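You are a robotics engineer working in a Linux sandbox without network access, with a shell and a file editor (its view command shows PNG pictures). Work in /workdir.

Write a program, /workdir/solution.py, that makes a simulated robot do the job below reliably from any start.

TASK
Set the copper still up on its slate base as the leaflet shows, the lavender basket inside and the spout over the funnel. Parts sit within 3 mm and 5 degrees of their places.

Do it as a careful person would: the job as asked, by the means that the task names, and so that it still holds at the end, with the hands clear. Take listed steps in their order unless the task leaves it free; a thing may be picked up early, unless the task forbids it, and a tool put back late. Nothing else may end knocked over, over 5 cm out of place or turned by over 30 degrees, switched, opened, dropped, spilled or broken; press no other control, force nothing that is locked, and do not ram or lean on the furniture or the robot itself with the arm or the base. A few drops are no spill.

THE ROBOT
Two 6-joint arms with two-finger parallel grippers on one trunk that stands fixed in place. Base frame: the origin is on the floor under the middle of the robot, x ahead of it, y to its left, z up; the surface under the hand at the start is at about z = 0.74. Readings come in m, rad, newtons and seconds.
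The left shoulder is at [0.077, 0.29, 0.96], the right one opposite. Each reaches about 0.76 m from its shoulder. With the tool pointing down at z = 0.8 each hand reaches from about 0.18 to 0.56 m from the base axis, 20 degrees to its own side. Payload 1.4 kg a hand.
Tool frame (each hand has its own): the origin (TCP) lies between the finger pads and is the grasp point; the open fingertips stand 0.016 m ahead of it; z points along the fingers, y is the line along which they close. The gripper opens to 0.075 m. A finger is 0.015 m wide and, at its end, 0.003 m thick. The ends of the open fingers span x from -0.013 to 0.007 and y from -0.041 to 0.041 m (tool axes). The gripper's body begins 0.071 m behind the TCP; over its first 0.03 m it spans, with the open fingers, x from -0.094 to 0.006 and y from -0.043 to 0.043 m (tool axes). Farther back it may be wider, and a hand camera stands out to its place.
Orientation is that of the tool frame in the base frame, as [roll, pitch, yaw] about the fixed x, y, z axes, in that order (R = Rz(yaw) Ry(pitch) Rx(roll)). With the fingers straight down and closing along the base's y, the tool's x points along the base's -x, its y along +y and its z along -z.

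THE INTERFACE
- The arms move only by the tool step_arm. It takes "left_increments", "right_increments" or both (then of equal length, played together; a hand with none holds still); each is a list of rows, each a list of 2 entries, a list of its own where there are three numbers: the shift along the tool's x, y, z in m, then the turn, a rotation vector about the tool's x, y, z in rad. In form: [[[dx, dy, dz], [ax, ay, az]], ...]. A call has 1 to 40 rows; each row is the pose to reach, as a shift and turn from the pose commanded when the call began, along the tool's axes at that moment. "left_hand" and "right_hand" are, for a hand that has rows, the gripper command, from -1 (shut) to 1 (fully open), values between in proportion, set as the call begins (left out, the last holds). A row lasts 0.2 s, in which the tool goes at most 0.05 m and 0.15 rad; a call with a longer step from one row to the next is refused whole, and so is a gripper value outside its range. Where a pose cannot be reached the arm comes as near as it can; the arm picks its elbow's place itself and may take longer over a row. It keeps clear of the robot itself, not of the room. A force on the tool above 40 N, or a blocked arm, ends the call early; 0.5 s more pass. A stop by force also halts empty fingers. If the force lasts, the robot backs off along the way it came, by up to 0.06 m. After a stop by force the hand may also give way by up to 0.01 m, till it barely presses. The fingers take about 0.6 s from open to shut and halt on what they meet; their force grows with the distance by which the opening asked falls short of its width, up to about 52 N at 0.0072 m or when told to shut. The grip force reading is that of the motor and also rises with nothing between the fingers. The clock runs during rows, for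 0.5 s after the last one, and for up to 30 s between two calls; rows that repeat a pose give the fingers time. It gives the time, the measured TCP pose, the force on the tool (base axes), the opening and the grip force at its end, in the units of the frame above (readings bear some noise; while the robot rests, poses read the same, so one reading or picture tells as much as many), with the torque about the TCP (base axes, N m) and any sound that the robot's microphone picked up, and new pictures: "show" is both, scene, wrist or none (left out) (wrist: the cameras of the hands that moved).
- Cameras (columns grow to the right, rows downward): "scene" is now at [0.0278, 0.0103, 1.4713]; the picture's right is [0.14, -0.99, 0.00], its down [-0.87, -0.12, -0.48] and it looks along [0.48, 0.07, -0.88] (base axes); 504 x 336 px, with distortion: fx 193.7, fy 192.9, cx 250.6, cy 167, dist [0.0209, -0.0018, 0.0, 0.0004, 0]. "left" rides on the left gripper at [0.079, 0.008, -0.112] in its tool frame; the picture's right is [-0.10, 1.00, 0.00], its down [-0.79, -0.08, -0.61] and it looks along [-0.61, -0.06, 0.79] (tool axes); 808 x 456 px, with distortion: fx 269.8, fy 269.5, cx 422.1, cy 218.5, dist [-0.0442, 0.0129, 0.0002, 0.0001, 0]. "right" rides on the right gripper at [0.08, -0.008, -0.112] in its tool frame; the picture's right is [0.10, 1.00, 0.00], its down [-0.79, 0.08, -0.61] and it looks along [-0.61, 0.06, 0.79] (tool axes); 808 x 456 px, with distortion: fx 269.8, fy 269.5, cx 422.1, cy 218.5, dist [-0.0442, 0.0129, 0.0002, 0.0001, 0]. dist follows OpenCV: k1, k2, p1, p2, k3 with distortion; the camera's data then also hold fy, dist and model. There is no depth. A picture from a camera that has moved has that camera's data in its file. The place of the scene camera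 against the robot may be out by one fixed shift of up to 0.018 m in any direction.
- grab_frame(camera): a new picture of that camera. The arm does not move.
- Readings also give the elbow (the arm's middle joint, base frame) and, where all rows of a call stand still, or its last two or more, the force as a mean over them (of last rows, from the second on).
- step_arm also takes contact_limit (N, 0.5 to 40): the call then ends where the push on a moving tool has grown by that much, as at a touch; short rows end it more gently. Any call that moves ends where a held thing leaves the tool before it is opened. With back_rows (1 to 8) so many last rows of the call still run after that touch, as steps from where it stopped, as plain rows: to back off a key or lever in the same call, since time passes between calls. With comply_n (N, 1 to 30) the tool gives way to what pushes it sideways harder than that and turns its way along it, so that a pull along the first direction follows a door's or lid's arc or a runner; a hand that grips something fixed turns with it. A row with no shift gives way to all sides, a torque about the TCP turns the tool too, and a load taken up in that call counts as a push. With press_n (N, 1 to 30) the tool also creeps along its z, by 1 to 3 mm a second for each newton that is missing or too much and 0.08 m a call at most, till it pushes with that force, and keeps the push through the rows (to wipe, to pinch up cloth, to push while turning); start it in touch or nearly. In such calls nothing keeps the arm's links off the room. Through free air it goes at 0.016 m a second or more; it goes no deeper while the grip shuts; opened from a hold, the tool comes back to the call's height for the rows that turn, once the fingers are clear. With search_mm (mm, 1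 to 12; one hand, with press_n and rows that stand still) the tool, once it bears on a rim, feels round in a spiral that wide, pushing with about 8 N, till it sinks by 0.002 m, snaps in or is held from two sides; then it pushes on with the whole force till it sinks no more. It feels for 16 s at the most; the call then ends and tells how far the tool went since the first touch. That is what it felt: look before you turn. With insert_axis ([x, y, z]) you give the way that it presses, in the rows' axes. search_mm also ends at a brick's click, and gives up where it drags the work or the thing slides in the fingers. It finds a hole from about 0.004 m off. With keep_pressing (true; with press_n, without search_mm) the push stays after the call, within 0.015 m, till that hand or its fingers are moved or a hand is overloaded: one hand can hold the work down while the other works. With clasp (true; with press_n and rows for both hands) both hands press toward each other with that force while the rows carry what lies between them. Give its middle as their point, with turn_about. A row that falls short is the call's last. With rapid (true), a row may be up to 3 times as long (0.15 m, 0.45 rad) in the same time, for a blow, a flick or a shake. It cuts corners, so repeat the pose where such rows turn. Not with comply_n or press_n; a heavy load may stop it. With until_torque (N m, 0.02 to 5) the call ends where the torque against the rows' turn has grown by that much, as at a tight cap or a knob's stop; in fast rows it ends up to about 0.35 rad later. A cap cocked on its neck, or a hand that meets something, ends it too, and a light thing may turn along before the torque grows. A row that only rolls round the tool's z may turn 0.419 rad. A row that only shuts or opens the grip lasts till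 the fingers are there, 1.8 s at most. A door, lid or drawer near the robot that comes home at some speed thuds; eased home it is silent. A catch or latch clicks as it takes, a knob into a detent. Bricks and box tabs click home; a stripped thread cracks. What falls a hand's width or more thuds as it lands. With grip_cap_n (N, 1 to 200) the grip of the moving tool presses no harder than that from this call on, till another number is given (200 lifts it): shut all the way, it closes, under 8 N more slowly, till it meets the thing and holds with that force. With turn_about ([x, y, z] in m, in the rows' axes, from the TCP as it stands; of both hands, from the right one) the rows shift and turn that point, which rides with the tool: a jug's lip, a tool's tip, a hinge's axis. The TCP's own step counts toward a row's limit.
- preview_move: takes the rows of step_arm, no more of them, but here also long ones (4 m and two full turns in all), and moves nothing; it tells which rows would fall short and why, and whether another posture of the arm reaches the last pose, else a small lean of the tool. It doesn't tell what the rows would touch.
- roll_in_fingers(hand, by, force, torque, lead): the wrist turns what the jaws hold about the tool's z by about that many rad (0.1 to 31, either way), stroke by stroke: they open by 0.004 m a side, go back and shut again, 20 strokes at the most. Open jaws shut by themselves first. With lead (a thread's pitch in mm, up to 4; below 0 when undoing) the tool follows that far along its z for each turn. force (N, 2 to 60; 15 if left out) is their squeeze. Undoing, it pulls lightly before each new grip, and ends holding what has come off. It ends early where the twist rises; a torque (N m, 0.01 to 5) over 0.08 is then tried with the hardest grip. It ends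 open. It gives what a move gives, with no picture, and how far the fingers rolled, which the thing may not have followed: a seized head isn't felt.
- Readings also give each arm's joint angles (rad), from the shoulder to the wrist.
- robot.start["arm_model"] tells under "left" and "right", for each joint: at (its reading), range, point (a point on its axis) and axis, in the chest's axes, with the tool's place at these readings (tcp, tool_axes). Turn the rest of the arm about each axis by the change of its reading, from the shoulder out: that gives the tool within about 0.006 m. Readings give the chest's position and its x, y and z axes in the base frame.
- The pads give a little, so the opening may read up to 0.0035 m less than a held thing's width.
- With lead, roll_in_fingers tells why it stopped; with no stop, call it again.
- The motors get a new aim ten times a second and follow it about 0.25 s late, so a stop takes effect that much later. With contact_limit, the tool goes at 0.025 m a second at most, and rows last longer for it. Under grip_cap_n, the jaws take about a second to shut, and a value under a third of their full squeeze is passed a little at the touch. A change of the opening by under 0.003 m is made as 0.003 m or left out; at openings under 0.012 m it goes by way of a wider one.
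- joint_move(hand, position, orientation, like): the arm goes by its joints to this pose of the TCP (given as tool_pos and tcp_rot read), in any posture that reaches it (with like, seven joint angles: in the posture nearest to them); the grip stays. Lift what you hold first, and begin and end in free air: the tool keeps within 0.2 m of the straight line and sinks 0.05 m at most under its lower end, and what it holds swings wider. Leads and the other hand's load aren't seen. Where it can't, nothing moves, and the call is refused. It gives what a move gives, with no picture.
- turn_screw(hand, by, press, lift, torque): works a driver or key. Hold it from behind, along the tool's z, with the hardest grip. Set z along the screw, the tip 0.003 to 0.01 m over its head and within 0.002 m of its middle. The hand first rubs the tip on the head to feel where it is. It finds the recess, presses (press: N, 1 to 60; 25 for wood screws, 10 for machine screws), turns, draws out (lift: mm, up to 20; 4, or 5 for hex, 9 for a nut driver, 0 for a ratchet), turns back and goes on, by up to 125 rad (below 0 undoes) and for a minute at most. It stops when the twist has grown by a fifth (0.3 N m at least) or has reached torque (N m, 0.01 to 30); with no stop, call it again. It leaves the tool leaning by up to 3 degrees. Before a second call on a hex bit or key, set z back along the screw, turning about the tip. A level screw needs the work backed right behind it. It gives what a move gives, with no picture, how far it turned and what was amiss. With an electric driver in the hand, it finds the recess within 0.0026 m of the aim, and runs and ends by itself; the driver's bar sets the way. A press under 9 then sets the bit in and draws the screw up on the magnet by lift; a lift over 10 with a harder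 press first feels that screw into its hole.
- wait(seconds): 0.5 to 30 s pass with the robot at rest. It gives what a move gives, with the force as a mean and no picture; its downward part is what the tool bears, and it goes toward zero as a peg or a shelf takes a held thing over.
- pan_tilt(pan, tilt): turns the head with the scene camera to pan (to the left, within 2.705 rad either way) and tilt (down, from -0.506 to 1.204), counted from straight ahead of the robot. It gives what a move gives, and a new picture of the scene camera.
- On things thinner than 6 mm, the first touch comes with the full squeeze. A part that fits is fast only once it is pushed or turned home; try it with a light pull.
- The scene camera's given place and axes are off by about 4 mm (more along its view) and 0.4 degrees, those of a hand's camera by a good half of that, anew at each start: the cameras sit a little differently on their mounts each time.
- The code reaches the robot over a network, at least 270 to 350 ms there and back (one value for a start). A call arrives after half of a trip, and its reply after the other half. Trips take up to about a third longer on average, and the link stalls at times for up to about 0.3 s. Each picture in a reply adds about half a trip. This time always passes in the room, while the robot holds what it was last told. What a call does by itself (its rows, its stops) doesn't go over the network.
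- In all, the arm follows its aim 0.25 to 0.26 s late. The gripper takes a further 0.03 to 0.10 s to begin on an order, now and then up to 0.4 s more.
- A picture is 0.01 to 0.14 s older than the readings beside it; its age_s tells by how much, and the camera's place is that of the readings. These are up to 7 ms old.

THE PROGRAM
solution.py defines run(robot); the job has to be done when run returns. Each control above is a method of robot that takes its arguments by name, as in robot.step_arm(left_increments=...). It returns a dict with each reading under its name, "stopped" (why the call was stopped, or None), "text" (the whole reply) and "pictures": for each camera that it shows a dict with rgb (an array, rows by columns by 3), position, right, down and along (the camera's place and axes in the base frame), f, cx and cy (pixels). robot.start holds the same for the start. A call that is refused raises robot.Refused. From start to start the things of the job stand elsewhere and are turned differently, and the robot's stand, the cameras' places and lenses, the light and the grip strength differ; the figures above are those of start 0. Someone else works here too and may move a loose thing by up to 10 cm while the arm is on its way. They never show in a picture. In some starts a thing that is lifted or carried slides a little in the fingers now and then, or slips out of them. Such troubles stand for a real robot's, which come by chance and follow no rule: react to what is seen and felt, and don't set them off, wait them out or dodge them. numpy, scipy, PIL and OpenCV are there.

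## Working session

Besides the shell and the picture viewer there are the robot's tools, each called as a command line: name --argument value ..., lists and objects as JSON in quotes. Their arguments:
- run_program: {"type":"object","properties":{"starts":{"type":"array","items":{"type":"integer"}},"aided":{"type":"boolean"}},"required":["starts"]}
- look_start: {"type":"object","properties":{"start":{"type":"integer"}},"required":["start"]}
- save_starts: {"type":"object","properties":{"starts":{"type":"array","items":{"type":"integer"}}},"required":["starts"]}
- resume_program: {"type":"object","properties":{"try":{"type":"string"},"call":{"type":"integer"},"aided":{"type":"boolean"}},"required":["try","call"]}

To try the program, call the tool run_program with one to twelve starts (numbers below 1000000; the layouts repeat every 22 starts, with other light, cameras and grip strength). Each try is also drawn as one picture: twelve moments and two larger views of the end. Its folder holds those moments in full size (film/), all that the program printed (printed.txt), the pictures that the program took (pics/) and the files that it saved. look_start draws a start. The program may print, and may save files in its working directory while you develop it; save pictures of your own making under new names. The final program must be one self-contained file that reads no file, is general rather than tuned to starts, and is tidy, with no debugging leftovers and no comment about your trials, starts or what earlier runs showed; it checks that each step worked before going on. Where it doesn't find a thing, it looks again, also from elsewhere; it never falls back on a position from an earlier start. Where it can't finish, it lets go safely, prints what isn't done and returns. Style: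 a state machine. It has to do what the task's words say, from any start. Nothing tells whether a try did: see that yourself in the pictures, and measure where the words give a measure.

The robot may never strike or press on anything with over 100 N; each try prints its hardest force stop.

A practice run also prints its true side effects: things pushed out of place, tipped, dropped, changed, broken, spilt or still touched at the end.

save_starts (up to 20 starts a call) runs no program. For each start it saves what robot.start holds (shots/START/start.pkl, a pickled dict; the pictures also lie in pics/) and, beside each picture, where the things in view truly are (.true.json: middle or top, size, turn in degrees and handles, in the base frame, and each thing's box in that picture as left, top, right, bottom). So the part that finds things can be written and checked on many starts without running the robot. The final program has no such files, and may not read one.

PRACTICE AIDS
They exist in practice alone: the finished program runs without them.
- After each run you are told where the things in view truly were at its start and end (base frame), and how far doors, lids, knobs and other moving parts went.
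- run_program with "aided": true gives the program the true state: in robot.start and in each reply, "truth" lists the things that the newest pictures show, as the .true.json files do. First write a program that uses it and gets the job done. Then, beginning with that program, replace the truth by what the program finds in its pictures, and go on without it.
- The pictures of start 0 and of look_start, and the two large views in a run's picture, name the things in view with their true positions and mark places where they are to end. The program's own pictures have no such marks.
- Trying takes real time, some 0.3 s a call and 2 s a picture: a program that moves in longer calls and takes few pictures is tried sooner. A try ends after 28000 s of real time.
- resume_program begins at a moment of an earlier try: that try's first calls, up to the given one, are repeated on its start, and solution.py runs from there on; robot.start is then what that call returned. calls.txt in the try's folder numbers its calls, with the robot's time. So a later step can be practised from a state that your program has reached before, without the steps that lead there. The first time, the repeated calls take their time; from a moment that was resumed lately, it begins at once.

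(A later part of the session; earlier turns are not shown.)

```bash
cd /workdir && ./mk && cat dev/harness.py
```

```text
{}


# ======== dev hooks (not in the final program)
import os, pickle, time, json, sys, traceback
np.set_printoptions(precision=1, suppress=True, linewidth=200)
_NAMES = {'slate still base':'base','spirit burner':'burner','wide iron stand':'wide stand','copper boiler':'boiler','lavender basket':'basket','onion dome':'dome','small glass flask':'flask','enamel funnel':'funnel','tall iron stand':'tall stand','cooling pot':'pot','swan neck pipe':'pipe','thermometer':'thermometer','drilled oak block':'block'}
_CFG = json.load(open('/workdir/tmp/cfg.json'))
class _Done(Exception): pass
class _Robot:
    def __init__(s, r): s.r, s.start, s.Refused, s.n, s.truth, s.last = r, r.start, r.Refused, 0, {}, r.start
    def __getattr__(s, k):
        def call(**kw):
            s.n += 1; rep = getattr(s.r, k)(**kw); s.last = rep
            extra = [l for l in rep.get('text', '').split('\n') if l.split(':')[0] not in s.start and l.strip() and 'mean' not in l and 'allow a turn' not in l]
            if _CFG.get('full'): log('FULL', {k: v for k, v in rep.items() if k not in ('pictures', 'truth')}, kw)
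            if extra: log('   TEXT', ' / '.join(extra)[:600])
            if s.n > _CFG.get('until', 9999): raise _Done
            for t in rep.get('truth', []):
                if t['name'] in _NAMES: s.truth[_NAMES[t['name']]] = dict(t, call=s.n)
            return rep
        return call
_S = ['']; _log = None; _R = None; _calls = []; _obs = [0]
def log(*a):
    print(*a, file=_log); _log.flush()
_send = Arm.send
def _send2(self, poses, picture=False, gap=None):
    q0, c0 = self.q.copy(), solve_joints(self.hand, self.command)[0]
    try: _send(self, poses, picture, gap)
    finally:
        r = _R.last; h = self.hand; t = self.held()
        _calls.append(dict(n=_R.n, h=h, q0=q0, c0=c0, cmd=solve_joints(h, poses)[0], q=self.q.copy(), held=t and t.name, com=apply(t.pose, t.mesh.mass_centre) if t else (0, 0, 0), free=getattr(self, 'free', None), state=_S[0], gap=self.gap, force=r[h + '_force'], by=[f.name for f in traceback.extract_stack()[-5:-1]]))
        log('   #%d %s rows %d lag(mrad) %s F %s gap %.1f' % (_R.n, h[0], len(poses), ((solve_joints(h, self.command)[0] - self.q) * 1e3).round().astype(int), np.round(r[h + '_force']).astype(int), self.gap * 1e3))
Arm.send = _send2
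_follow = Arm.follow
def _follow2(self, *a, **k):
    self.free = k.get('free', True)
    try: _follow(self, *a, **k)
    finally: self.free = None
Arm.follow = _follow2
_line = Arm.line
def _line2(self, goal, *a, **k):
    _line(self, goal, *a, **k); t = self.held()
    log('      miss', self.miss(goal, FINGERTIP if t is None else t.pose[:3, 3]) * 1e3, '%.1fdeg' % (np.linalg.norm(turn_vector(goal[:3, :3] @ self.tool[:3, :3].T)) / DEG))
Arm.line = _line2
_travel = Arm.travel
def _travel2(self, goal, *a, **k):
    _travel(self, goal, *a, **k); log('      miss [travel] %.1f' % (self.error(goal) * 1e3))
    if self.error(goal) > 3.5e-3: log('   FAR #%d %.1f' % (_R.n, self.error(goal) * 1e3))
Arm.travel = _travel2
_observe = Job.observe
def _observe2(self, arm, retake=True):
    before, tools, pic, gap = self.world.snapshot(), dict(self.world.tools), arm.picture, arm.gap
    c0 = {n: self.things[n].centre() for n in self.world.known()}; t0 = time.time()
    n0 = _R.n; v = _observe(self, arm, retake)
    if _R.n != n0: return v
    ok, jpg = cv2.imencode('.png', pic['rgb'])
    pickle.dump(dict(hand=arm.hand, q=arm.q, gap=gap, pic=dict(pic, rgb=jpg), before=before, after=self.world.snapshot(), play=v.play, tools=tools, truth={k: t for k, t in _R.truth.items() if t['call'] == _R.n}, name=self.name), open('obs%04d.pkl' % _R.n, 'wb'))
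    s = []
    for n in self.world.known():
        sh, c = self.world.support([v], n); d = np.linalg.norm(self.things[n].centre() - c0[n]) * 1e3
        if c >= 15 and (n == self.name or sh < .6 or d > 1): s.append('%s %.2f/%d d%.1f' % (n[:5], sh, c, d))
    log('   OBS #%d' % _R.n, '|'.join(s), 'play', v.play / DEG * 10, 'missing', list(self.missing), '%.1fs' % (time.time() - t0))
    return v
Job.observe = _observe2
def _state(job):
    d = {k: v for k, v in job.__dict__.items() if k not in ('world', 'things', 'room', 'planner', 'arms', 'move', 'last_view')}
    return dict(job=d, move=job.move and tuple(job.move), world=job.world.snapshot(), play={h: a.calibration.play for h, a in job.arms.items()}, cmd={h: a.command for h, a in job.arms.items()}, edges=(job.room.near_edge, job.room.right_edge), n=_R.n)
_set_clutter = Room.set_clutter
def _sc(self, H):
    np.save('clutter.npy', H); _set_clutter(self, H)
Room.set_clutter = _sc
_enter = Job.enter
def _enter2(self, state):
    nm = _S[0] = state.__name__
    if nm not in ('survey', 'take_stock'): pickle.dump(dict(_state(self), state=nm), open('state%04d_%s.pkl' % (_R.n, nm), 'wb'))
    if nm == 'plan' and self.name == _CFG.get('stop'): return None
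    m = self.move
    log('%s %s #%d t=%.0f real %.0f' % (nm.upper(), self.name, _R.n, _R.last['time_s'], time.time() - _T0), '' if nm != 'approach' else '%s %s cost %.1f lean %.0f/%.0f' % (m.hand, m.onto, m.cost, angle_between((self.part.pose @ m.grasp['tool'])[:3, 2], -Z) / DEG, angle_between((m.goal @ m.grasp['tool'])[:3, 2], -Z) / DEG))
    if nm == 'check' and self.part.pose is not None and m.onto == 'seat':
        off = inverse(self.place(self.name)) @ self.part.pose; c = self.part.mesh.centre * (self.name == 'pipe', 0, 1)
        log('   SITS', (apply(off, c) - c) * 1e3, 'tilt %.1f yaw %.1f' % (angle_between(off[:3, 2], Z) / DEG, heading(off[:3, 0]) / DEG))
    return _enter(self, state)
Job.enter = _enter2
_print = print
def print(*a, **k):
    if 'file' not in k and _log: _print('!!', *a, file=_log); a = ('#%d' % _R.n,) + tuple(str(x)[:150] for x in a)
    _print(*a, **k)
def run(robot):
    global _log, _R, _T0
    _log = open('log.txt', 'w'); _R = _Robot(robot); _T0 = time.time(); job = Job(_R); state = job.survey
    if _CFG.get('resume'):
        s = pickle.load(open(_CFG['resume'], 'rb')); job.__dict__.update(s['job']); job.move = s['move'] and Move(*s['move']); job.world.restore(s['world'])
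        job.room.near_edge, job.room.right_edge = s['edges']; job.room.set_clutter(np.load(os.path.dirname(_CFG['resume']) + '/clutter.npy')); _R.n = s['n']
        for h, a in job.arms.items(): a.command = s['cmd'][h]; a.calibration.play = s['play'][h]; a.refresh()
        state = getattr(job, s['state']); job.last_view = type('V', (), dict(eye=np.zeros(3)))
    try:
        while state is not None: state = job.enter(state)
        if 'truth' in _R.start:
            _R.pan_tilt(pan=0.0, tilt=1.0); T = _R.truth; b = T['base']; Mb = inverse(pose(rot_z(b['yaw'] * DEG), (*b['centre'][:2], .74))); s = []; bad = []
            for k in SEATS:
                if k not in T: continue
                c = MESHES[k].centre.copy(); c[2] = {'flask': .028, 'boiler': .038, 'dome': .041, 'basket': .029}.get(k, c[2]); per = 90 if 'stand' in k else 360
                yaw = 0 if k in ROUND else (T[k]['yaw'] - b['yaw'] + per / 2) % per - per / 2
                e = (apply(Mb, np.array(T[k]['centre'])) - SEATS[k].pose[:3, 3] - rot_z(yaw * DEG) @ c) * 1e3
                s.append('%s(%.0f,%.0f,%.0f|%.0f,%d)' % (k[:4], *e, yaw, T[k]['tilt']))
                if np.linalg.norm(e) > 2.6 or abs(yaw) > 3 or T[k]['tilt'] > 3: bad.append(s[-1])
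            log('TRUE', *s); _print('TRUE over 2.6mm/3deg:', *bad)
    except _Done: pass
    finally:
        pickle.dump(_calls, open('calls.pkl', 'wb')); pickle.dump(dict(_state(job), state='end'), open('end.pkl', 'wb')); log('END real %.0f' % (time.time() - _T0))
```

run_program --starts '[44,45,46,47,48,50,52,53,55,60,62,64]' --aided true

```text
start 44: the program did not end by itself; ended at 70 s after 20 calls; force stops 0; side effects: none; picture: runs/023_start44/film.png
truly, at the start (base frame, m): slate still base middle [0.45, 0.047, 0.753], turned 171.0 degrees; spirit burner middle [0.36, 0.202, 0.762], turned 77.0 degrees; wide iron stand middle [0.415, 0.466, 0.77], turned 68.0 degrees; copper boiler middle [0.576, 0.381, 0.778], turned -153.0 degrees; lavender basket middle [0.36, 0.326, 0.769], turned -141.0 degrees; onion dome middle [0.488, 0.221, 0.781], turned -79.0 degrees; small glass flask middle [0.4, -0.231, 0.768], turned 108.0 degrees; enamel funnel middle [0.31, -0.106, 0.763], turned -88.0 degrees; tall iron stand middle [0.315, -0.215, 0.785], turned -92.0 degrees; cooling pot middle [0.626, -0.247, 0.785], turned 143.0 degrees; swan neck pipe middle [0.51, -0.101, 0.786], turned -178.0 degrees; thermometer middle [0.463, -0.171, 0.749], turned -91.0 degrees; drilled oak block middle [0.442, -0.103, 0.762], turned -178.0 degrees
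truly, at the end (base frame, m): slate still base middle [0.45, 0.047, 0.753], turned 171.0 degrees; spirit burner middle [0.36, 0.202, 0.762], turned 77.0 degrees; wide iron stand middle [0.415, 0.466, 0.77], turned 68.0 degrees; copper boiler middle [0.576, 0.381, 0.778], turned -153.0 degrees; lavender basket middle [0.36, 0.326, 0.769], turned -141.0 degrees; onion dome middle [0.488, 0.221, 0.781], turned -79.0 degrees; small glass flask middle [0.4, -0.231, 0.768], turned 108.0 degrees; enamel funnel middle [0.31, -0.106, 0.763], turned -88.0 degrees; tall iron stand middle [0.315, -0.215, 0.785], turned -92.0 degrees; cooling pot middle [0.626, -0.247, 0.785], turned 143.0 degrees; swan neck pipe middle [0.51, -0.101, 0.786], turned -178.0 degrees; thermometer middle [0.463, -0.171, 0.749], turned -91.0 degrees; address label middle [0.36, 0.61, 0.815], turned -90.0 degrees; label feeder middle [0.386, 0.61, 0.777], turned -90.0 degrees; drilled oak block middle [0.442, -0.103, 0.762], turned -178.0 degrees
truly, parts that move: brown carton right bottom flap turns from 90 (shut) to 0 (open) degrees: -0 at the start, -0 to -0 on the way, -0 at the end; brown carton right top flap turns from 90 (shut) to 0 (open) degrees: -0 at the start, -0 to -0 on the way, -0 at the end

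start 45: the program ran to its end; ended at 785 s after 223 calls; force stops 0; side effects: none; picture: runs/023_start45/film.png
truly, at the start (base frame, m): slate still base middle [0.349, -0.001, 0.753], turned 117.0 degrees; spirit burner middle [0.304, 0.238, 0.762], turned -112.0 degrees; wide iron stand middle [0.367, 0.354, 0.77], turned 86.0 degrees; copper boiler middle [0.585, 0.331, 0.778], turned 120.0 degrees; lavender basket middle [0.444, 0.218, 0.769], turned -2.0 degrees; onion dome middle [0.542, 0.178, 0.781], turned -86.0 degrees; small glass flask middle [0.362, -0.314, 0.768], turned 178.0 degrees; enamel funnel middle [0.238, -0.253, 0.757], turned 169.0 degrees; tall iron stand middle [0.266, -0.352, 0.785], turned -89.0 degrees; cooling pot middle [0.486, -0.338, 0.785], turned 3.0 degrees; swan neck pipe middle [0.485, -0.222, 0.786], turned 180.0 degrees; thermometer middle [0.458, -0.261, 0.749], turned 79.0 degrees; drilled oak block middle [0.418, -0.222, 0.762], turned -180.0 degrees; leaflet middle [0.715, -0.009, 0.873], turned -87.0 degrees
truly, at the end (base frame, m): slate still base middle [0.349, -0.001, 0.753], turned 117.0 degrees; spirit burner middle [0.39, -0.083, 0.78], turned -144.0 degrees; wide iron stand middle [0.391, -0.083, 0.788], turned 27.0 degrees; copper boiler middle [0.39, -0.083, 0.848], turned 74.0 degrees; onion dome middle [0.39, -0.083, 0.913], turned -120.0 degrees; small glass flask middle [0.294, 0.106, 0.786], turned -140.0 degrees; enamel funnel middle [0.294, 0.106, 0.817], turned -88.0 degrees; tall iron stand middle [0.327, 0.041, 0.803], turned -63.0 degrees; cooling pot middle [0.32, 0.056, 0.885], turned 119.0 degrees; swan neck pipe middle [0.36, -0.02, 0.956], turned 117.0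 degrees; thermometer middle [0.392, -0.083, 1.012], turned 157.0 degrees; address label middle [0.31, 0.51, 0.815], turned -90.0 degrees; label feeder middle [0.336, 0.51, 0.777], turned -90.0 degrees; drilled oak block middle [0.417, -0.222, 0.762], turned -180.0 degrees; brown carton back bottom flap middle [0.284, 0.735, 0.751], turned to 0.0 degrees (shut 90.0, open 0.0); brown carton back wall middle [0.373, 0.735, 0.751], turned to 178.0 degrees (shut 90.0, open 0.0)
truly, parts that move: brown carton back bottom flap turns from 90 (shut) to 0 (open) degrees: 0 at the start, 0 to 0 on the way, 0 at the end; brown carton right bottom flap turns from 90 (shut) to 0 (open) degrees: -0 at the start, -0 to -0 on the way, -0 at the end; brown carton right top flap turns from 90 (shut) to 0 (open) degrees: -0 at the start, -0 to -0 on the way, -0 at the end; brown carton right wall turns from 90 (shut) to 0 (open) degrees: 2 at the start, 2 to 2 on the way, 2 at the end; brown carton back top flap turns from 90 (shut) to 0 (open) degrees: 0 at the start, 0 to 0 on the way, 0 at the end; brown carton back wall turns from 90 (shut) to 0 (open) degrees: 178 at the start, 178 to 178 on the way, 178 at the end
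#203 thermometer: it does not sit in its place
#222 The still is set up.
TRUE over 2.6mm/3deg:

start 46: the program ran to its end; ended at 618 s after 197 calls; force stops 0; side effects: none; picture: runs/023_start46/film.png
truly, at the start (base frame, m): slate still base middle [0.461, 0.097, 0.753], turned 176.0 degrees; spirit burner middle [0.431, 0.246, 0.762], turned 106.0 degrees; wide iron stand middle [0.344, 0.465, 0.77], turned 113.0 degrees; copper boiler middle [0.569, 0.44, 0.778], turned 174.0 degrees; lavender basket middle [0.406, 0.339, 0.769], turned -51.0 degrees; onion dome middle [0.555, 0.286, 0.781], turned -48.0 degrees; small glass flask middle [0.489, -0.21, 0.768], turned -86.0 degrees; enamel funnel middle [0.293, -0.068, 0.757], turned -118.0 degrees; tall iron stand middle [0.364, -0.168, 0.785], turned -91.0 degrees; cooling pot middle [0.601, -0.166, 0.785], turned -15.0 degrees; swan neck pipe middle [0.538, -0.053, 0.786], turned -177.0 degrees; thermometer middle [0.277, -0.217, 0.749], turned 17.0 degrees; address label middle [0.36, 0.66, 0.815], turned -90.0 degrees; drilled oak block middle [0.471, -0.057, 0.762], turned -177.0 degrees; label feeder middle [0.386, 0.66, 0.777], turned -90.0 degrees; brown carton right bottom flap middle [0.338, 0.85, 0.744], turned to -0.0 degrees (shut 90.0, open 0.0)
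truly, at the end (base frame, m): slate still base middle [0.461, 0.097, 0.753], turned 176.0 degrees; spirit burner middle [0.553, 0.09, 0.78], turned 91.0 degrees; wide iron stand middle [0.552, 0.09, 0.788], turned 86.0 degrees; copper boiler middle [0.552, 0.089, 0.848], turned 143.0 degrees; onion dome middle [0.553, 0.091, 0.913], turned -67.0 degrees; small glass flask middle [0.341, 0.104, 0.786], turned -44.0 degrees; enamel funnel middle [0.342, 0.105, 0.817], turned -91.0 degrees; tall iron stand middle [0.413, 0.1, 0.803], turned -93.0 degrees; cooling pot middle [0.397, 0.102, 0.885], turned 176.0 degrees; swan neck pipe middle [0.483, 0.096, 0.956], turned 176.0 degrees; thermometer middle [0.553, 0.092, 1.012], turned 158.0 degrees; address label middle [0.36, 0.66, 0.815], turned -90.0 degrees; label feeder middle [0.386, 0.66, 0.777], turned -90.0 degrees; drilled oak block middle [0.471, -0.057, 0.762], turned -177.0 degrees
truly, parts that move: brown carton right bottom flap turns from 90 (shut) to 0 (open) degrees: -0 at the start, -0 to -0 on the way, -0 at the end
#196 The still is set up.
TRUE over 2.6mm/3deg:

start 47: the program ran to its end; ended at 546 s after 178 calls; force stops 0; side effects: none; picture: runs/023_start47/film.png
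truly, at the start (base frame, m): slate still base middle [0.369, 0.082, 0.753], turned -90.0 degrees; spirit burner middle [0.226, 0.191, 0.762], turned -162.0 degrees; wide iron stand middle [0.323, 0.45, 0.77], turned 80.0 degrees; copper boiler middle [0.485, 0.519, 0.778], turned 14.0 degrees; lavender basket middle [0.46, 0.325, 0.769], turned 145.0 degrees; onion dome middle [0.339, 0.32, 0.781], turned 103.0 degrees; small glass flask middle [0.374, -0.258, 0.768], turned -1.0 degrees; enamel funnel middle [0.235, 0.109, 0.757], turned 126.0 degrees; tall iron stand middle [0.211, -0.245, 0.785], turned -75.0 degrees; cooling pot middle [0.486, -0.233, 0.785], turned -148.0 degrees; swan neck pipe middle [0.435, -0.122, 0.786], turned 180.0 degrees; thermometer middle [0.307, -0.191, 0.749], turned -81.0 degrees; drilled oak block middle [0.368, -0.122, 0.762], turned -180.0 degrees; leaflet middle [0.673, 0.108, 0.873], turned -89.0 degrees
truly, at the end (base frame, m): slate still base middle [0.369, 0.082, 0.753], turned -90.0 degrees; spirit burner middle [0.37, 0.174, 0.78], turned -163.0 degrees; wide iron stand middle [0.37, 0.173, 0.788], turned -1.0 degrees; copper boiler middle [0.369, 0.173, 0.848], turned -36.0 degrees; onion dome middle [0.369, 0.173, 0.913], turned 73.0 degrees; small glass flask middle [0.369, -0.038, 0.786], turned 28.0 degrees; enamel funnel middle [0.369, -0.038, 0.817], turned 95.0 degrees; tall iron stand middle [0.369, 0.034, 0.803], turned -90.0 degrees; cooling pot middle [0.368, 0.017, 0.885], turned -91.0 degrees; swan neck pipe middle [0.369, 0.103, 0.956], turned -90.0 degrees; thermometer middle [0.37, 0.173, 1.012], turned 62.0 degrees; address label middle [0.26, 0.61, 0.815], turned -90.0 degrees; label feeder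 middle [0.286, 0.61, 0.777], turned -90.0 degrees; drilled oak block middle [0.367, -0.122, 0.762], turned 180.0 degrees
truly, parts that move: brown carton right bottom flap turns from 90 (shut) to 0 (open) degrees: -0 at the start, -0 to -0 on the way, -0 at the end; brown carton right top flap turns from 90 (shut) to 0 (open) degrees: -0 at the start, -0 to -0 on the way, -0 at the end; brown carton right wall turns from 90 (shut) to 0 (open) degrees: 2 at the start, 2 to 2 on the way, 2 at the end; brown carton back wall turns from 90 (shut) to 0 (open) degrees: 178 at the start, 178 to 178 on the way, 178 at the end
#177 The still is set up.
TRUE over 2.6mm/3deg: bask(3,1,-0|0,0)

start 48: the program ran to its end; ended at 844 s after 248 calls; force stops 0; side effects: none; picture: runs/023_start48/film.png
truly, at the start (base frame, m): slate still base middle [0.473, 0.057, 0.753], turned -9.0 degrees; spirit burner middle [0.484, 0.262, 0.762], turned -45.0 degrees; wide iron stand middle [0.415, 0.452, 0.77], turned 165.0 degrees; copper boiler middle [0.58, 0.428, 0.778], turned -156.0 degrees; lavender basket middle [0.334, 0.223, 0.769], turned 168.0 degrees; onion dome middle [0.309, 0.324, 0.781], turned -97.0 degrees; small glass flask middle [0.517, -0.259, 0.768], turned -114.0 degrees; enamel funnel middle [0.337, -0.065, 0.753], turned -175.0 degrees; tall iron stand middle [0.322, -0.216, 0.785], turned 163.0 degrees; cooling pot middle [0.639, -0.227, 0.785], turned -46.0 degrees; swan neck pipe middle [0.471, -0.188, 0.75], turned -169.0 degrees; thermometer middle [0.36, -0.301, 0.749], turned 14.0 degrees; drilled oak block middle [0.466, -0.107, 0.762], turned -178.0 degrees
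truly, at the end (base frame, m): slate still base middle [0.473, 0.057, 0.753], turned -9.0 degrees; spirit burner middle [0.381, 0.07, 0.78], turned -83.0 degrees; wide iron stand middle [0.382, 0.069, 0.788], turned 82.0 degrees; copper boiler middle [0.381, 0.069, 0.848], turned 154.0 degrees; onion dome middle [0.382, 0.069, 0.913], turned -137.0 degrees; small glass flask middle [0.592, 0.038, 0.786], turned -108.0 degrees; enamel funnel middle [0.592, 0.037, 0.817], turned 13.0 degrees; tall iron stand middle [0.52, 0.051, 0.803], turned 172.0 degrees; cooling pot middle [0.537, 0.048, 0.885], turned -10.0 degrees; swan neck pipe middle [0.451, 0.061, 0.956], turned -7.0 degrees; thermometer middle [0.382, 0.069, 1.012], turned -56.0 degrees; address label middle [0.36, 0.61, 0.815], turned -90.0 degrees; label feeder middle [0.386, 0.61, 0.777], turned -90.0 degrees; drilled oak block middle [0.466, -0.107, 0.762], turned -178.0 degrees
truly, parts that move: brown carton right bottom flap turns from 90 (shut) to 0 (open) degrees: -0 at the start, -0 to -0 on the way, -0 at the end; brown carton right top flap turns from 90 (shut) to 0 (open) degrees: -0 at the start, -0 to -0 on the way, -0 at the end
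#32 burner: the left arm finds no free way
#117 flask: it stays 6 mm above its seat
#178 pipe: things are not as they were
#191 pipe: things are not as they were
#194 pipe: things are not as they were
#197 pipe: things are not as they were
#208 pipe: things are not as they were
#247 The still is set up.
TRUE over 2.6mm/3deg: bask(-0,-4,-0|0,0)

start 50: the program ran to its end; ended at 916 s after 266 calls; force stops 0; side effects: none; picture: runs/023_start50/film.png
truly, at the start (base frame, m): slate still base middle [0.455, -0.102, 0.753], turned -90.0 degrees; spirit burner middle [0.336, -0.104, 0.762], turned -117.0 degrees; wide iron stand middle [0.414, 0.238, 0.77], turned -74.0 degrees; copper boiler middle [0.645, 0.233, 0.778], turned -41.0 degrees; lavender basket middle [0.475, 0.121, 0.769], turned 15.0 degrees; onion dome middle [0.596, 0.037, 0.781], turned -84.0 degrees; small glass flask middle [0.458, -0.415, 0.768], turned -118.0 degrees; enamel funnel middle [0.338, -0.205, 0.757], turned 10.0 degrees; tall iron stand middle [0.358, -0.451, 0.785], turned 1.0 degrees; cooling pot middle [0.622, -0.465, 0.785], turned 109.0 degrees; swan neck pipe middle [0.629, -0.181, 0.75], turned 81.0 degrees; thermometer middle [0.564, -0.192, 0.749], turned -5.0 degrees; drilled oak block middle [0.468, -0.322, 0.762], turned -180.0 degrees; address label middle [0.36, 0.41, 0.815], turned -90.0 degrees
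truly, at the end (base frame, m): slate still base middle [0.455, -0.102, 0.753], turned -90.0 degrees; spirit burner middle [0.455, -0.01, 0.78], turned -117.0 degrees; wide iron stand middle [0.454, -0.011, 0.788], turned -90.0 degrees; copper boiler middle [0.454, -0.012, 0.848], turned -71.0 degrees; onion dome middle [0.454, -0.011, 0.913], turned -99.0 degrees; small glass flask middle [0.455, -0.223, 0.786], turned -89.0 degrees; enamel funnel middle [0.455, -0.223, 0.817], turned 9.0 degrees; tall iron stand middle [0.454, -0.151, 0.803], turned 0.0 degrees; cooling pot middle [0.455, -0.167, 0.885], turned -91.0 degrees; swan neck pipe middle [0.455, -0.081, 0.956], turned -90.0 degrees; thermometer middle [0.455, -0.011, 1.012], turned 109.0 degrees; address label middle [0.36, 0.41, 0.815], turned -90.0 degrees; label feeder middle [0.386, 0.41, 0.777], turned -90.0 degrees; brown carton right bottom flap middle [0.338, 0.6, 0.744], turned to -0.0 degrees (shut 90.0, open 0.0); brown carton back bottom flap middle [0.334, 0.635, 0.751], turned to 0.0 degrees (shut 90.0, open 0.0); drilled oak block middle [0.468, -0.322, 0.762], turned -180.0 degrees
truly, parts that move: brown carton back bottom flap turns from 90 (shut) to 0 (open) degrees: 0 at the start, 0 to 0 on the way, 0 at the end; brown carton right bottom flap turns from 90 (shut) to 0 (open) degrees: -0 at the start, -0 to -0 on the way, -0 at the end; brown carton right top flap turns from 90 (shut) to 0 (open) degrees: -0 at the start, -0 to -0 on the way, -0 at the end; brown carton back top flap turns from 90 (shut) to 0 (open) degrees: 0 at the start, 0 to 0 on the way, 0 at the end; brown carton right wall turns from 90 (shut) to 0 (open) degrees: 2 at the start, 2 to 2 on the way, 2 at the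 end; brown carton back wall turns from 90 (shut) to 0 (open) degrees: 178 at the start, 178 to 178 on the way, 178 at the end
#138 dome: the dome has left its place
#241 thermometer: the thermometer has left its place
#265 The still is set up.
TRUE over 2.6mm/3deg: boil(3,-1,-0|0,0)

start 52: the program ran to its end; ended at 786 s after 215 calls; force stops 0; side effects: none; picture: runs/023_start52/film.png
truly, at the start (base frame, m): slate still base middle [0.405, -0.052, 0.753], turned -90.0 degrees; spirit burner middle [0.284, -0.132, 0.762], turned -14.0 degrees; wide iron stand middle [0.368, 0.313, 0.77], turned -69.0 degrees; copper boiler middle [0.563, 0.328, 0.778], turned -7.0 degrees; lavender basket middle [0.37, 0.187, 0.769], turned -157.0 degrees; onion dome middle [0.53, 0.186, 0.781], turned -131.0 degrees; small glass flask middle [0.384, -0.375, 0.768], turned -111.0 degrees; enamel funnel middle [0.259, -0.226, 0.752], turned -49.0 degrees; tall iron stand middle [0.293, -0.365, 0.785], turned -92.0 degrees; cooling pot middle [0.551, -0.381, 0.785], turned -21.0 degrees; swan neck pipe middle [0.572, -0.121, 0.75], turned 40.0 degrees; thermometer middle [0.567, -0.094, 0.749], turned -11.0 degrees; drilled oak block middle [0.418, -0.272, 0.762], turned -180.0 degrees; address label middle [0.31, 0.46, 0.815], turned -90.0 degrees
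truly, at the end (base frame, m): slate still base middle [0.405, -0.052, 0.753], turned -90.0 degrees; spirit burner middle [0.405, 0.041, 0.78], turned 1.0 degrees; wide iron stand middle [0.404, 0.039, 0.788], turned -91.0 degrees; copper boiler middle [0.405, 0.039, 0.848], turned -36.0 degrees; onion dome middle [0.404, 0.039, 0.913], turned -147.0 degrees; small glass flask middle [0.404, -0.173, 0.786], turned -81.0 degrees; enamel funnel middle [0.405, -0.172, 0.817], turned -103.0 degrees; tall iron stand middle [0.406, -0.101, 0.803], turned -90.0 degrees; cooling pot middle [0.408, -0.118, 0.885], turned -91.0 degrees; swan neck pipe middle [0.406, -0.031, 0.956], turned -88.0 degrees; thermometer middle [0.404, 0.04, 1.012], turned 130.0 degrees; address label middle [0.31, 0.46, 0.815], turned -90.0 degrees; label feeder middle [0.336, 0.46, 0.777], turned -90.0 degrees; drilled oak block middle [0.418, -0.272, 0.762], turned -180.0 degrees; brown carton back bottom flap middle [0.284, 0.685, 0.751], turned to 0.0 degrees (shut 90.0, open 0.0); brown carton back wall middle [0.373, 0.685, 0.751], turned to 178.0 degrees (shut 90.0, open 0.0)
truly, parts that move: brown carton back bottom flap turns from 90 (shut) to 0 (open) degrees: 0 at the start, 0 to 0 on the way, 0 at the end; brown carton right bottom flap turns from 90 (shut) to 0 (open) degrees: -0 at the start, -0 to -0 on the way, -0 at the end; brown carton right top flap turns from 90 (shut) to 0 (open) degrees: -0 at the start, -0 to -0 on the way, -0 at the end; brown carton right wall turns from 90 (shut) to 0 (open) degrees: 2 at the start, 2 to 2 on the way, 2 at the end; brown carton back wall turns from 90 (shut) to 0 (open) degrees: 178 at the start, 178 to 178 on the way, 178 at the end
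#35 wide stand: things are not as they were
#214 The still is set up.
TRUE over 2.6mm/3deg: pot(1,3,0|-1,0)

start 53: the program did not end by itself; ended at 67 s after 20 calls; force stops 0; side effects: none; picture: runs/023_start53/film.png
truly, at the start (base frame, m): slate still base middle [0.455, -0.002, 0.753], turned -90.0 degrees; spirit burner middle [0.382, 0.234, 0.762], turned -60.0 degrees; wide iron stand middle [0.369, 0.373, 0.77], turned -176.0 degrees; copper boiler middle [0.535, 0.406, 0.778], turned -71.0 degrees; lavender basket middle [0.571, 0.022, 0.769], turned -11.0 degrees; onion dome middle [0.555, 0.226, 0.781], turned 103.0 degrees; small glass flask middle [0.436, -0.342, 0.768], turned 88.0 degrees; tall iron stand middle [0.322, -0.331, 0.785], turned -84.0 degrees; swan neck pipe middle [0.535, -0.222, 0.786], turned 180.0 degrees; thermometer middle [0.304, -0.137, 0.749], turned -112.0 degrees; drilled oak block middle [0.468, -0.222, 0.762], turned -180.0 degrees
truly, at the end (base frame, m): slate still base middle [0.455, -0.002, 0.753], turned -90.0 degrees; spirit burner middle [0.382, 0.234, 0.762], turned -60.0 degrees; wide iron stand middle [0.369, 0.373, 0.77], turned -176.0 degrees; copper boiler middle [0.535, 0.406, 0.778], turned -71.0 degrees; lavender basket middle [0.571, 0.022, 0.769], turned -11.0 degrees; onion dome middle [0.555, 0.226, 0.781], turned 103.0 degrees; small glass flask middle [0.436, -0.342, 0.768], turned 88.0 degrees; enamel funnel middle [0.61, -0.295, 0.757], turned -85.0 degrees; tall iron stand middle [0.322, -0.331, 0.785], turned -84.0 degrees; cooling pot middle [0.704, -0.256, 0.785], turned 83.0 degrees; swan neck pipe middle [0.535, -0.222, 0.786], turned 180.0 degrees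; thermometer middle [0.304, -0.137, 0.749], turned -112.0 degrees; address label middle [0.36, 0.51, 0.815], turned -90.0 degrees; label feeder middle [0.386, 0.51, 0.777], turned -90.0 degrees; drilled oak block middle [0.468, -0.222, 0.762], turned -180.0 degrees; brown carton right bottom flap middle [0.338, 0.7, 0.744], turned to -0.0 degrees (shut 90.0, open 0.0)
truly, parts that move: brown carton right bottom flap turns from 90 (shut) to 0 (open) degrees: -0 at the start, -0 to -0 on the way, -0 at the end; brown carton back bottom flap turns from 90 (shut) to 0 (open) degrees: 0 at the start, 0 to 0 on the way, 0 at the end; brown carton back wall turns from 90 (shut) to 0 (open) degrees: 178 at the start, 178 to 178 on the way, 178 at the end; brown carton right top flap turns from 90 (shut) to 0 (open) degrees: -0 at the start, -0 to -0 on the way, -0 at the end; brown carton right wall turns from 90 (shut) to 0 (open) degrees: 2 at the start, 2 to 2 on the way, 2 at the end; brown carton back top flap turns from 90 (shut) to 0 (open) degrees: 0 at the start, 0 to 0 on the way, 0 at the end

start 55: the program ran to its end; ended at 648 s after 197 calls; force stops 0; side effects: none; picture: runs/023_start55/film.png
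truly, at the start (base frame, m): slate still base middle [0.405, 0.148, 0.753], turned -90.0 degrees; spirit burner middle [0.528, 0.208, 0.762], turned 1.0 degrees; wide iron stand middle [0.341, 0.423, 0.77], turned -118.0 degrees; copper boiler middle [0.522, 0.417, 0.778], turned 135.0 degrees; lavender basket middle [0.455, 0.548, 0.769], turned 178.0 degrees; onion dome middle [0.279, 0.235, 0.781], turned 3.0 degrees; small glass flask middle [0.396, -0.166, 0.768], turned 88.0 degrees; enamel funnel middle [0.294, 0.096, 0.757], turned 148.0 degrees; tall iron stand middle [0.28, -0.179, 0.785], turned -71.0 degrees; cooling pot middle [0.541, -0.214, 0.785], turned 36.0 degrees; swan neck pipe middle [0.574, -0.047, 0.75], turned -64.0 degrees; thermometer middle [0.353, -0.133, 0.749], turned -49.0 degrees; drilled oak block middle [0.422, -0.08, 0.762], turned -179.0 degrees; leaflet middle [0.727, 0.22, 0.873], turned -88.0 degrees
truly, at the end (base frame, m): slate still base middle [0.405, 0.148, 0.753], turned -90.0 degrees; spirit burner middle [0.405, 0.239, 0.78], turned 0.0 degrees; wide iron stand middle [0.405, 0.238, 0.788], turned -180.0 degrees; copper boiler middle [0.405, 0.238, 0.848], turned 104.0 degrees; onion dome middle [0.406, 0.239, 0.913], turned 36.0 degrees; small glass flask middle [0.405, 0.029, 0.786], turned 118.0 degrees; enamel funnel middle [0.405, 0.028, 0.817], turned 133.0 degrees; tall iron stand middle [0.405, 0.099, 0.803], turned -90.0 degrees; cooling pot middle [0.405, 0.083, 0.885], turned -92.0 degrees; swan neck pipe middle [0.406, 0.169, 0.956], turned -90.0 degrees; thermometer middle [0.407, 0.239, 1.012], turned 86.0 degrees; address label middle [0.31, 0.66, 0.815], turned -90.0 degrees; label feeder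 middle [0.336, 0.66, 0.777], turned -90.0 degrees; drilled oak block middle [0.421, -0.08, 0.762], turned -179.0 degrees
truly, parts that move: brown carton back wall turns from 90 (shut) to 0 (open) degrees: 178 at the start, 178 to 178 on the way, 178 at the end; brown carton back top flap turns from 90 (shut) to 0 (open) degrees: 0 at the start, 0 to 0 on the way, 0 at the end
#196 The still is set up.
TRUE over 2.6mm/3deg: bask(3,1,-0|0,0)

start 60: the program did not end by itself; ended at 66 s after 20 calls; force stops 0; side effects: none; picture: runs/023_start60/film.png
truly, at the start (base frame, m): slate still base middle [0.326, -0.011, 0.753], turned 89.0 degrees; spirit burner middle [0.466, -0.007, 0.762], turned -111.0 degrees; wide iron stand middle [0.31, 0.322, 0.77], turned -179.0 degrees; copper boiler middle [0.645, 0.354, 0.778], turned 120.0 degrees; lavender basket middle [0.288, 0.204, 0.769], turned 20.0 degrees; onion dome middle [0.482, 0.138, 0.781], turned 174.0 degrees; small glass flask middle [0.394, -0.307, 0.768], turned 91.0 degrees; enamel funnel middle [0.215, 0.004, 0.757], turned -152.0 degrees; tall iron stand middle [0.273, -0.387, 0.785], turned -128.0 degrees; cooling pot middle [0.491, -0.35, 0.785], turned 94.0 degrees; swan neck pipe middle [0.448, -0.229, 0.786], turned 179.0 degrees; thermometer middle [0.481, -0.14, 0.749], turned -89.0 degrees; drilled oak block middle [0.381, -0.228, 0.762], turned 179.0 degrees; leaflet middle [0.664, -0.071, 0.873], turned -91.0 degrees
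truly, at the end (base frame, m): slate still base middle [0.326, -0.011, 0.753], turned 89.0 degrees; spirit burner middle [0.466, -0.007, 0.762], turned -111.0 degrees; wide iron stand middle [0.31, 0.322, 0.77], turned -179.0 degrees; copper boiler middle [0.645, 0.354, 0.778], turned 120.0 degrees; lavender basket middle [0.288, 0.204, 0.769], turned 20.0 degrees; onion dome middle [0.482, 0.138, 0.781], turned 174.0 degrees; small glass flask middle [0.394, -0.307, 0.768], turned 91.0 degrees; enamel funnel middle [0.215, 0.004, 0.757], turned -152.0 degrees; tall iron stand middle [0.273, -0.387, 0.785], turned -128.0 degrees; cooling pot middle [0.491, -0.35, 0.785], turned 94.0 degrees; swan neck pipe middle [0.448, -0.229, 0.786], turned 179.0 degrees; thermometer middle [0.481, -0.14, 0.749], turned -89.0 degrees; address label middle [0.26, 0.51, 0.815], turned -90.0 degrees; label feeder middle [0.286, 0.51, 0.777], turned -90.0 degrees; drilled oak block middle [0.381, -0.228, 0.762], turned 179.0 degrees; brown carton right bottom flap middle [0.238, 0.7, 0.744], turned to -0.0 degrees (shut 90.0, open 0.0)
truly, parts that move: brown carton right bottom flap turns from 90 (shut) to 0 (open) degrees: -0 at the start, -0 to -0 on the way, -0 at the end; brown carton back bottom flap turns from 90 (shut) to 0 (open) degrees: 0 at the start, 0 to 0 on the way, 0 at the end; brown carton right top flap turns from 90 (shut) to 0 (open) degrees: -0 at the start, -0 to -0 on the way, -0 at the end; brown carton right wall turns from 90 (shut) to 0 (open) degrees: 2 at the start, 2 to 2 on the way, 2 at the end

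start 62: the program ran to its end; ended at 911 s after 248 calls; force stops 0; side effects: none; picture: runs/023_start62/film.png
truly, at the start (base frame, m): slate still base middle [0.386, -0.025, 0.753], turned 38.0 degrees; spirit burner middle [0.234, 0.218, 0.762], turned -96.0 degrees; wide iron stand middle [0.351, 0.318, 0.77], turned 13.0 degrees; copper boiler middle [0.565, 0.36, 0.778], turned -147.0 degrees; lavender basket middle [0.345, 0.188, 0.769], turned -137.0 degrees; onion dome middle [0.506, 0.197, 0.781], turned -73.0 degrees; small glass flask middle [0.37, -0.314, 0.768], turned 171.0 degrees; enamel funnel middle [0.178, -0.155, 0.757], turned 91.0 degrees; tall iron stand middle [0.238, -0.325, 0.785], turned -13.0 degrees; cooling pot middle [0.522, -0.32, 0.785], turned -5.0 degrees; swan neck pipe middle [0.435, -0.222, 0.786], turned 180.0 degrees; thermometer middle [0.189, -0.231, 0.749], turned 1.0 degrees; drilled oak block middle [0.368, -0.222, 0.762], turned -180.0 degrees; leaflet middle [0.678, 0.038, 0.873], turned -89.0 degrees
truly, at the end (base frame, m): slate still base middle [0.386, -0.025, 0.753], turned 38.0 degrees; spirit burner middle [0.314, -0.083, 0.78], turned -133.0 degrees; wide iron stand middle [0.313, -0.083, 0.788], turned -50.0 degrees; copper boiler middle [0.313, -0.083, 0.848], turned 149.0 degrees; onion dome middle [0.314, -0.084, 0.913], turned -111.0 degrees; small glass flask middle [0.479, 0.048, 0.786], turned 179.0 degrees; enamel funnel middle [0.48, 0.049, 0.817], turned 84.0 degrees; tall iron stand middle [0.422, 0.004, 0.803], turned 39.0 degrees; cooling pot middle [0.436, 0.015, 0.885], turned 43.0 degrees; swan neck pipe middle [0.368, -0.04, 0.956], turned 38.0 degrees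; thermometer middle [0.314, -0.082, 1.012], turned 149.0 degrees; address label middle [0.26, 0.51, 0.815], turned -90.0 degrees; label feeder middle [0.286, 0.51, 0.777], turned -90.0 degrees; drilled oak block middle [0.368, -0.222, 0.762], turned 180.0 degrees; brown carton right bottom flap middle [0.238, 0.7, 0.744], turned to -0.0 degrees (shut 90.0, open 0.0); brown carton back bottom flap middle [0.234, 0.735, 0.751], turned to 0.0 degrees (shut 90.0, open 0.0)
truly, parts that move: brown carton back bottom flap turns from 90 (shut) to 0 (open) degrees: 0 at the start, 0 to 0 on the way, 0 at the end; brown carton right bottom flap turns from 90 (shut) to 0 (open) degrees: -0 at the start, -0 to -0 on the way, -0 at the end; brown carton right top flap turns from 90 (shut) to 0 (open) degrees: -0 at the start, -0 to -0 on the way, -0 at the end; brown carton right wall turns from 90 (shut) to 0 (open) degrees: 2 at the start, 2 to 2 on the way, 2 at the end
#157 pot: the right arm was halted: stopped in row 4 (right hand): the held thing left the tool; the commanded pose is now the measured one
#226 thermometer: the fingers met something
#247 The still is set up.
TRUE over 2.6mm/3deg: pot(-1,-1,0|5,0)

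start 64: the program ran to its end; ended at 673 s after 210 calls; force stops 0; side effects: none; picture: runs/023_start64/film.png
truly, at the start (base frame, m): slate still base middle [0.34, 0.04, 0.753], turned -92.0 degrees; spirit burner middle [0.37, 0.252, 0.762], turned 62.0 degrees; wide iron stand middle [0.275, 0.391, 0.77], turned 25.0 degrees; copper boiler middle [0.562, 0.419, 0.778], turned 14.0 degrees; lavender basket middle [0.404, 0.374, 0.769], turned -125.0 degrees; onion dome middle [0.494, 0.172, 0.781], turned -78.0 degrees; small glass flask middle [0.342, -0.296, 0.768], turned -3.0 degrees; enamel funnel middle [0.209, 0.079, 0.757], turned -12.0 degrees; tall iron stand middle [0.241, -0.278, 0.785], turned -90.0 degrees; cooling pot middle [0.529, -0.275, 0.785], turned 13.0 degrees; swan neck pipe middle [0.492, -0.013, 0.75], turned -76.0 degrees; thermometer middle [0.208, 0.004, 0.749], turned -168.0 degrees; address label middle [0.26, 0.56, 0.815], turned -90.0 degrees; label feeder middle [0.286, 0.56, 0.777], turned -90.0 degrees; drilled oak block middle [0.368, -0.172, 0.762], turned -180.0 degrees; brown carton right bottom flap middle [0.238, 0.75, 0.744], turned to -0.0 degrees (shut 90.0, open 0.0)
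truly, at the end (base frame, m): slate still base middle [0.34, 0.04, 0.753], turned -92.0 degrees; spirit burner middle [0.343, 0.131, 0.78], turned 45.0 degrees; wide iron stand middle [0.343, 0.131, 0.788], turned -2.0 degrees; copper boiler middle [0.343, 0.131, 0.848], turned -33.0 degrees; onion dome middle [0.344, 0.13, 0.913], turned -94.0 degrees; small glass flask middle [0.335, -0.08, 0.786], turned 40.0 degrees; enamel funnel middle [0.335, -0.08, 0.817], turned 76.0 degrees; tall iron stand middle [0.339, -0.009, 0.803], turned -92.0 degrees; cooling pot middle [0.338, -0.026, 0.885], turned -92.0 degrees; swan neck pipe middle [0.341, 0.061, 0.956], turned -93.0 degrees; thermometer middle [0.344, 0.13, 1.012], turned 62.0 degrees; address label middle [0.26, 0.56, 0.815], turned -90.0 degrees; label feeder middle [0.286, 0.56, 0.777], turned -90.0 degrees; drilled oak block middle [0.368, -0.172, 0.762], turned -180.0 degrees; brown carton back bottom flap middle [0.234, 0.785, 0.751], turned to 0.0 degrees (shut 90.0, open 0.0); brown carton back wall middle [0.323, 0.785, 0.751], turned to 178.0 degrees (shut 90.0, open 0.0)
truly, parts that move: brown carton right bottom flap turns from 90 (shut) to 0 (open) degrees: -0 at the start, -0 to -0 on the way, -0 at the end; brown carton right wall turns from 90 (shut) to 0 (open) degrees: 2 at the start, 2 to 2 on the way, 2 at the end; brown carton back wall turns from 90 (shut) to 0 (open) degrees: 178 at the start, 178 to 178 on the way, 178 at the end; brown carton back top flap turns from 90 (shut) to 0 (open) degrees: 0 at the start, 0 to 0 on the way, 0 at the end; brown carton right top flap turns from 90 (shut) to 0 (open) degrees: -0 at the start, -0 to -0 on the way, -0 at the end; brown carton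 back bottom flap turns from 90 (shut) to 0 (open) degrees: 0 at the start, 0 to 0 on the way, 0 at the end
#65 basket: the fingers shut to 0 mm
#209 The still is set up.
TRUE over 2.6mm/3deg:
```

```bash
cd /workdir; for s in 44 53 60; do ls -la runs/023_start$s | head -20; cat runs/023_start$s/printed.txt | tail -5; tail -3 runs/023_start$s/log.txt;  tail -3 runs/023_start$s/calls.txt | cut -c1-200; done; grep -h "^TAKE_STOCK\|^END" runs/023_*/log.txt; free -m; dmesg 2>/dev/null | tail
```

```text
total 1712
drwxr-xr-x  4 agent agent    4096 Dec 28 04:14 .
drwxr-xr-x 63 agent agent    4096 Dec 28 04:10 ..
-rw-r--r--  1 agent agent     368 Jan  1  1970 calls.txt
drwxr-xr-x  2 agent agent    4096 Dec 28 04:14 film
-rw-r--r--  1 agent agent 1596725 Jan  1  1970 film.png
-rw-r--r--  1 agent agent    1388 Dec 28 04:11 log.txt
drwxr-xr-x  2 agent agent    4096 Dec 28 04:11 pics
-rw-r--r--  1 agent agent       0 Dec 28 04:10 printed.txt
-rw-r--r--  1 agent agent  129255 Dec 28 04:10 solution.py
   #18 r rows 13 lag(mrad) [-1  7 -5 -1  4  4] F [-2  0 -1] gap 75.0
   #19 r rows 16 lag(mrad) [ 1  3  4 -5  0  2] F [-3  0  0] gap 75.0
   #20 r rows 9 lag(mrad) [-4 -1  2  1 -6  3] F [1 0 2] gap 75.0
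18 61.8 s step_arm
19 66.2 s step_arm
20 69.2 s step_arm
total 1708
drwxr-xr-x  4 agent agent    4096 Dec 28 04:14 .
drwxr-xr-x 63 agent agent    4096 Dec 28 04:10 ..
-rw-r--r--  1 agent agent     368 Jan  1  1970 calls.txt
drwxr-xr-x  2 agent agent    4096 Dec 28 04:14 film
-rw-r--r--  1 agent agent 1590886 Jan  1  1970 film.png
-rw-r--r--  1 agent agent    1397 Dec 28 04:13 log.txt
drwxr-xr-x  2 agent agent    4096 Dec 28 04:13 pics
-rw-r--r--  1 agent agent       0 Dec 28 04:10 printed.txt
-rw-r--r--  1 agent agent  129255 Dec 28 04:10 solution.py
   #18 r rows 13 lag(mrad) [ -2  11 -11   7   2   4] F [-3 -2 -2] gap 74.9
   #19 r rows 16 lag(mrad) [-1 10 -9  4 -3  3] F [-4  0 -2] gap 74.9
   #20 r rows 9 lag(mrad) [-5 -4  0  2 -2  1] F [1 0 0] gap 74.9
18 60.1 s step_arm
19 64.4 s step_arm
20 67.2 s step_arm
total 1668
drwxr-xr-x  4 agent agent    4096 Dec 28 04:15 .
drwxr-xr-x 63 agent agent    4096 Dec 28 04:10 ..
-rw-r--r--  1 agent agent     367 Jan  1  1970 calls.txt
drwxr-xr-x  2 agent agent    4096 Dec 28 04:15 film
-rw-r--r--  1 agent agent 1550216 Jan  1  1970 film.png
-rw-r--r--  1 agent agent    1385 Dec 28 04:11 log.txt
drwxr-xr-x  2 agent agent    4096 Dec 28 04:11 pics
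-rw-r--r--  1 agent agent       0 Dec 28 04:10 printed.txt
-rw-r--r--  1 agent agent  129255 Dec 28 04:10 solution.py
   #18 r rows 13 lag(mrad) [ 1  6 -4  3  1  6] F [-3 -1  0] gap 74.9
   #19 r rows 16 lag(mrad) [ -2  10 -12   7  -3   3] F [-3  0 -1] gap 74.9
   #20 r rows 9 lag(mrad) [  1  -2   2 -11   1   5] F [0 0 1] gap 74.9
18 59.0 s step_arm
19 63.3 s step_arm
20 66.2 s step_arm
TAKE_STOCK the still #20 t=69 real 492 
END real 1436
TAKE_STOCK the still #20 t=67 real 428 
END real 1172
TAKE_STOCK the still #20 t=68 real 414 
END real 1105
TAKE_STOCK the still #20 t=102 real 500 
END real 1460
TAKE_STOCK the still #20 t=100 real 517 
END real 1518
TAKE_STOCK the still #20 t=102 real 487 
END real 1344
TAKE_STOCK the still #20 t=69 real 377 
END real 1246
TAKE_STOCK the still #20 t=100 real 451 
END real 1516
TAKE_STOCK the still #20 t=67 real 478 
END real 1314
               total        used        free      shared  buff/cache   available
Mem:            3984         443        2892          13         882        3541
Swap:              0           0           0
```

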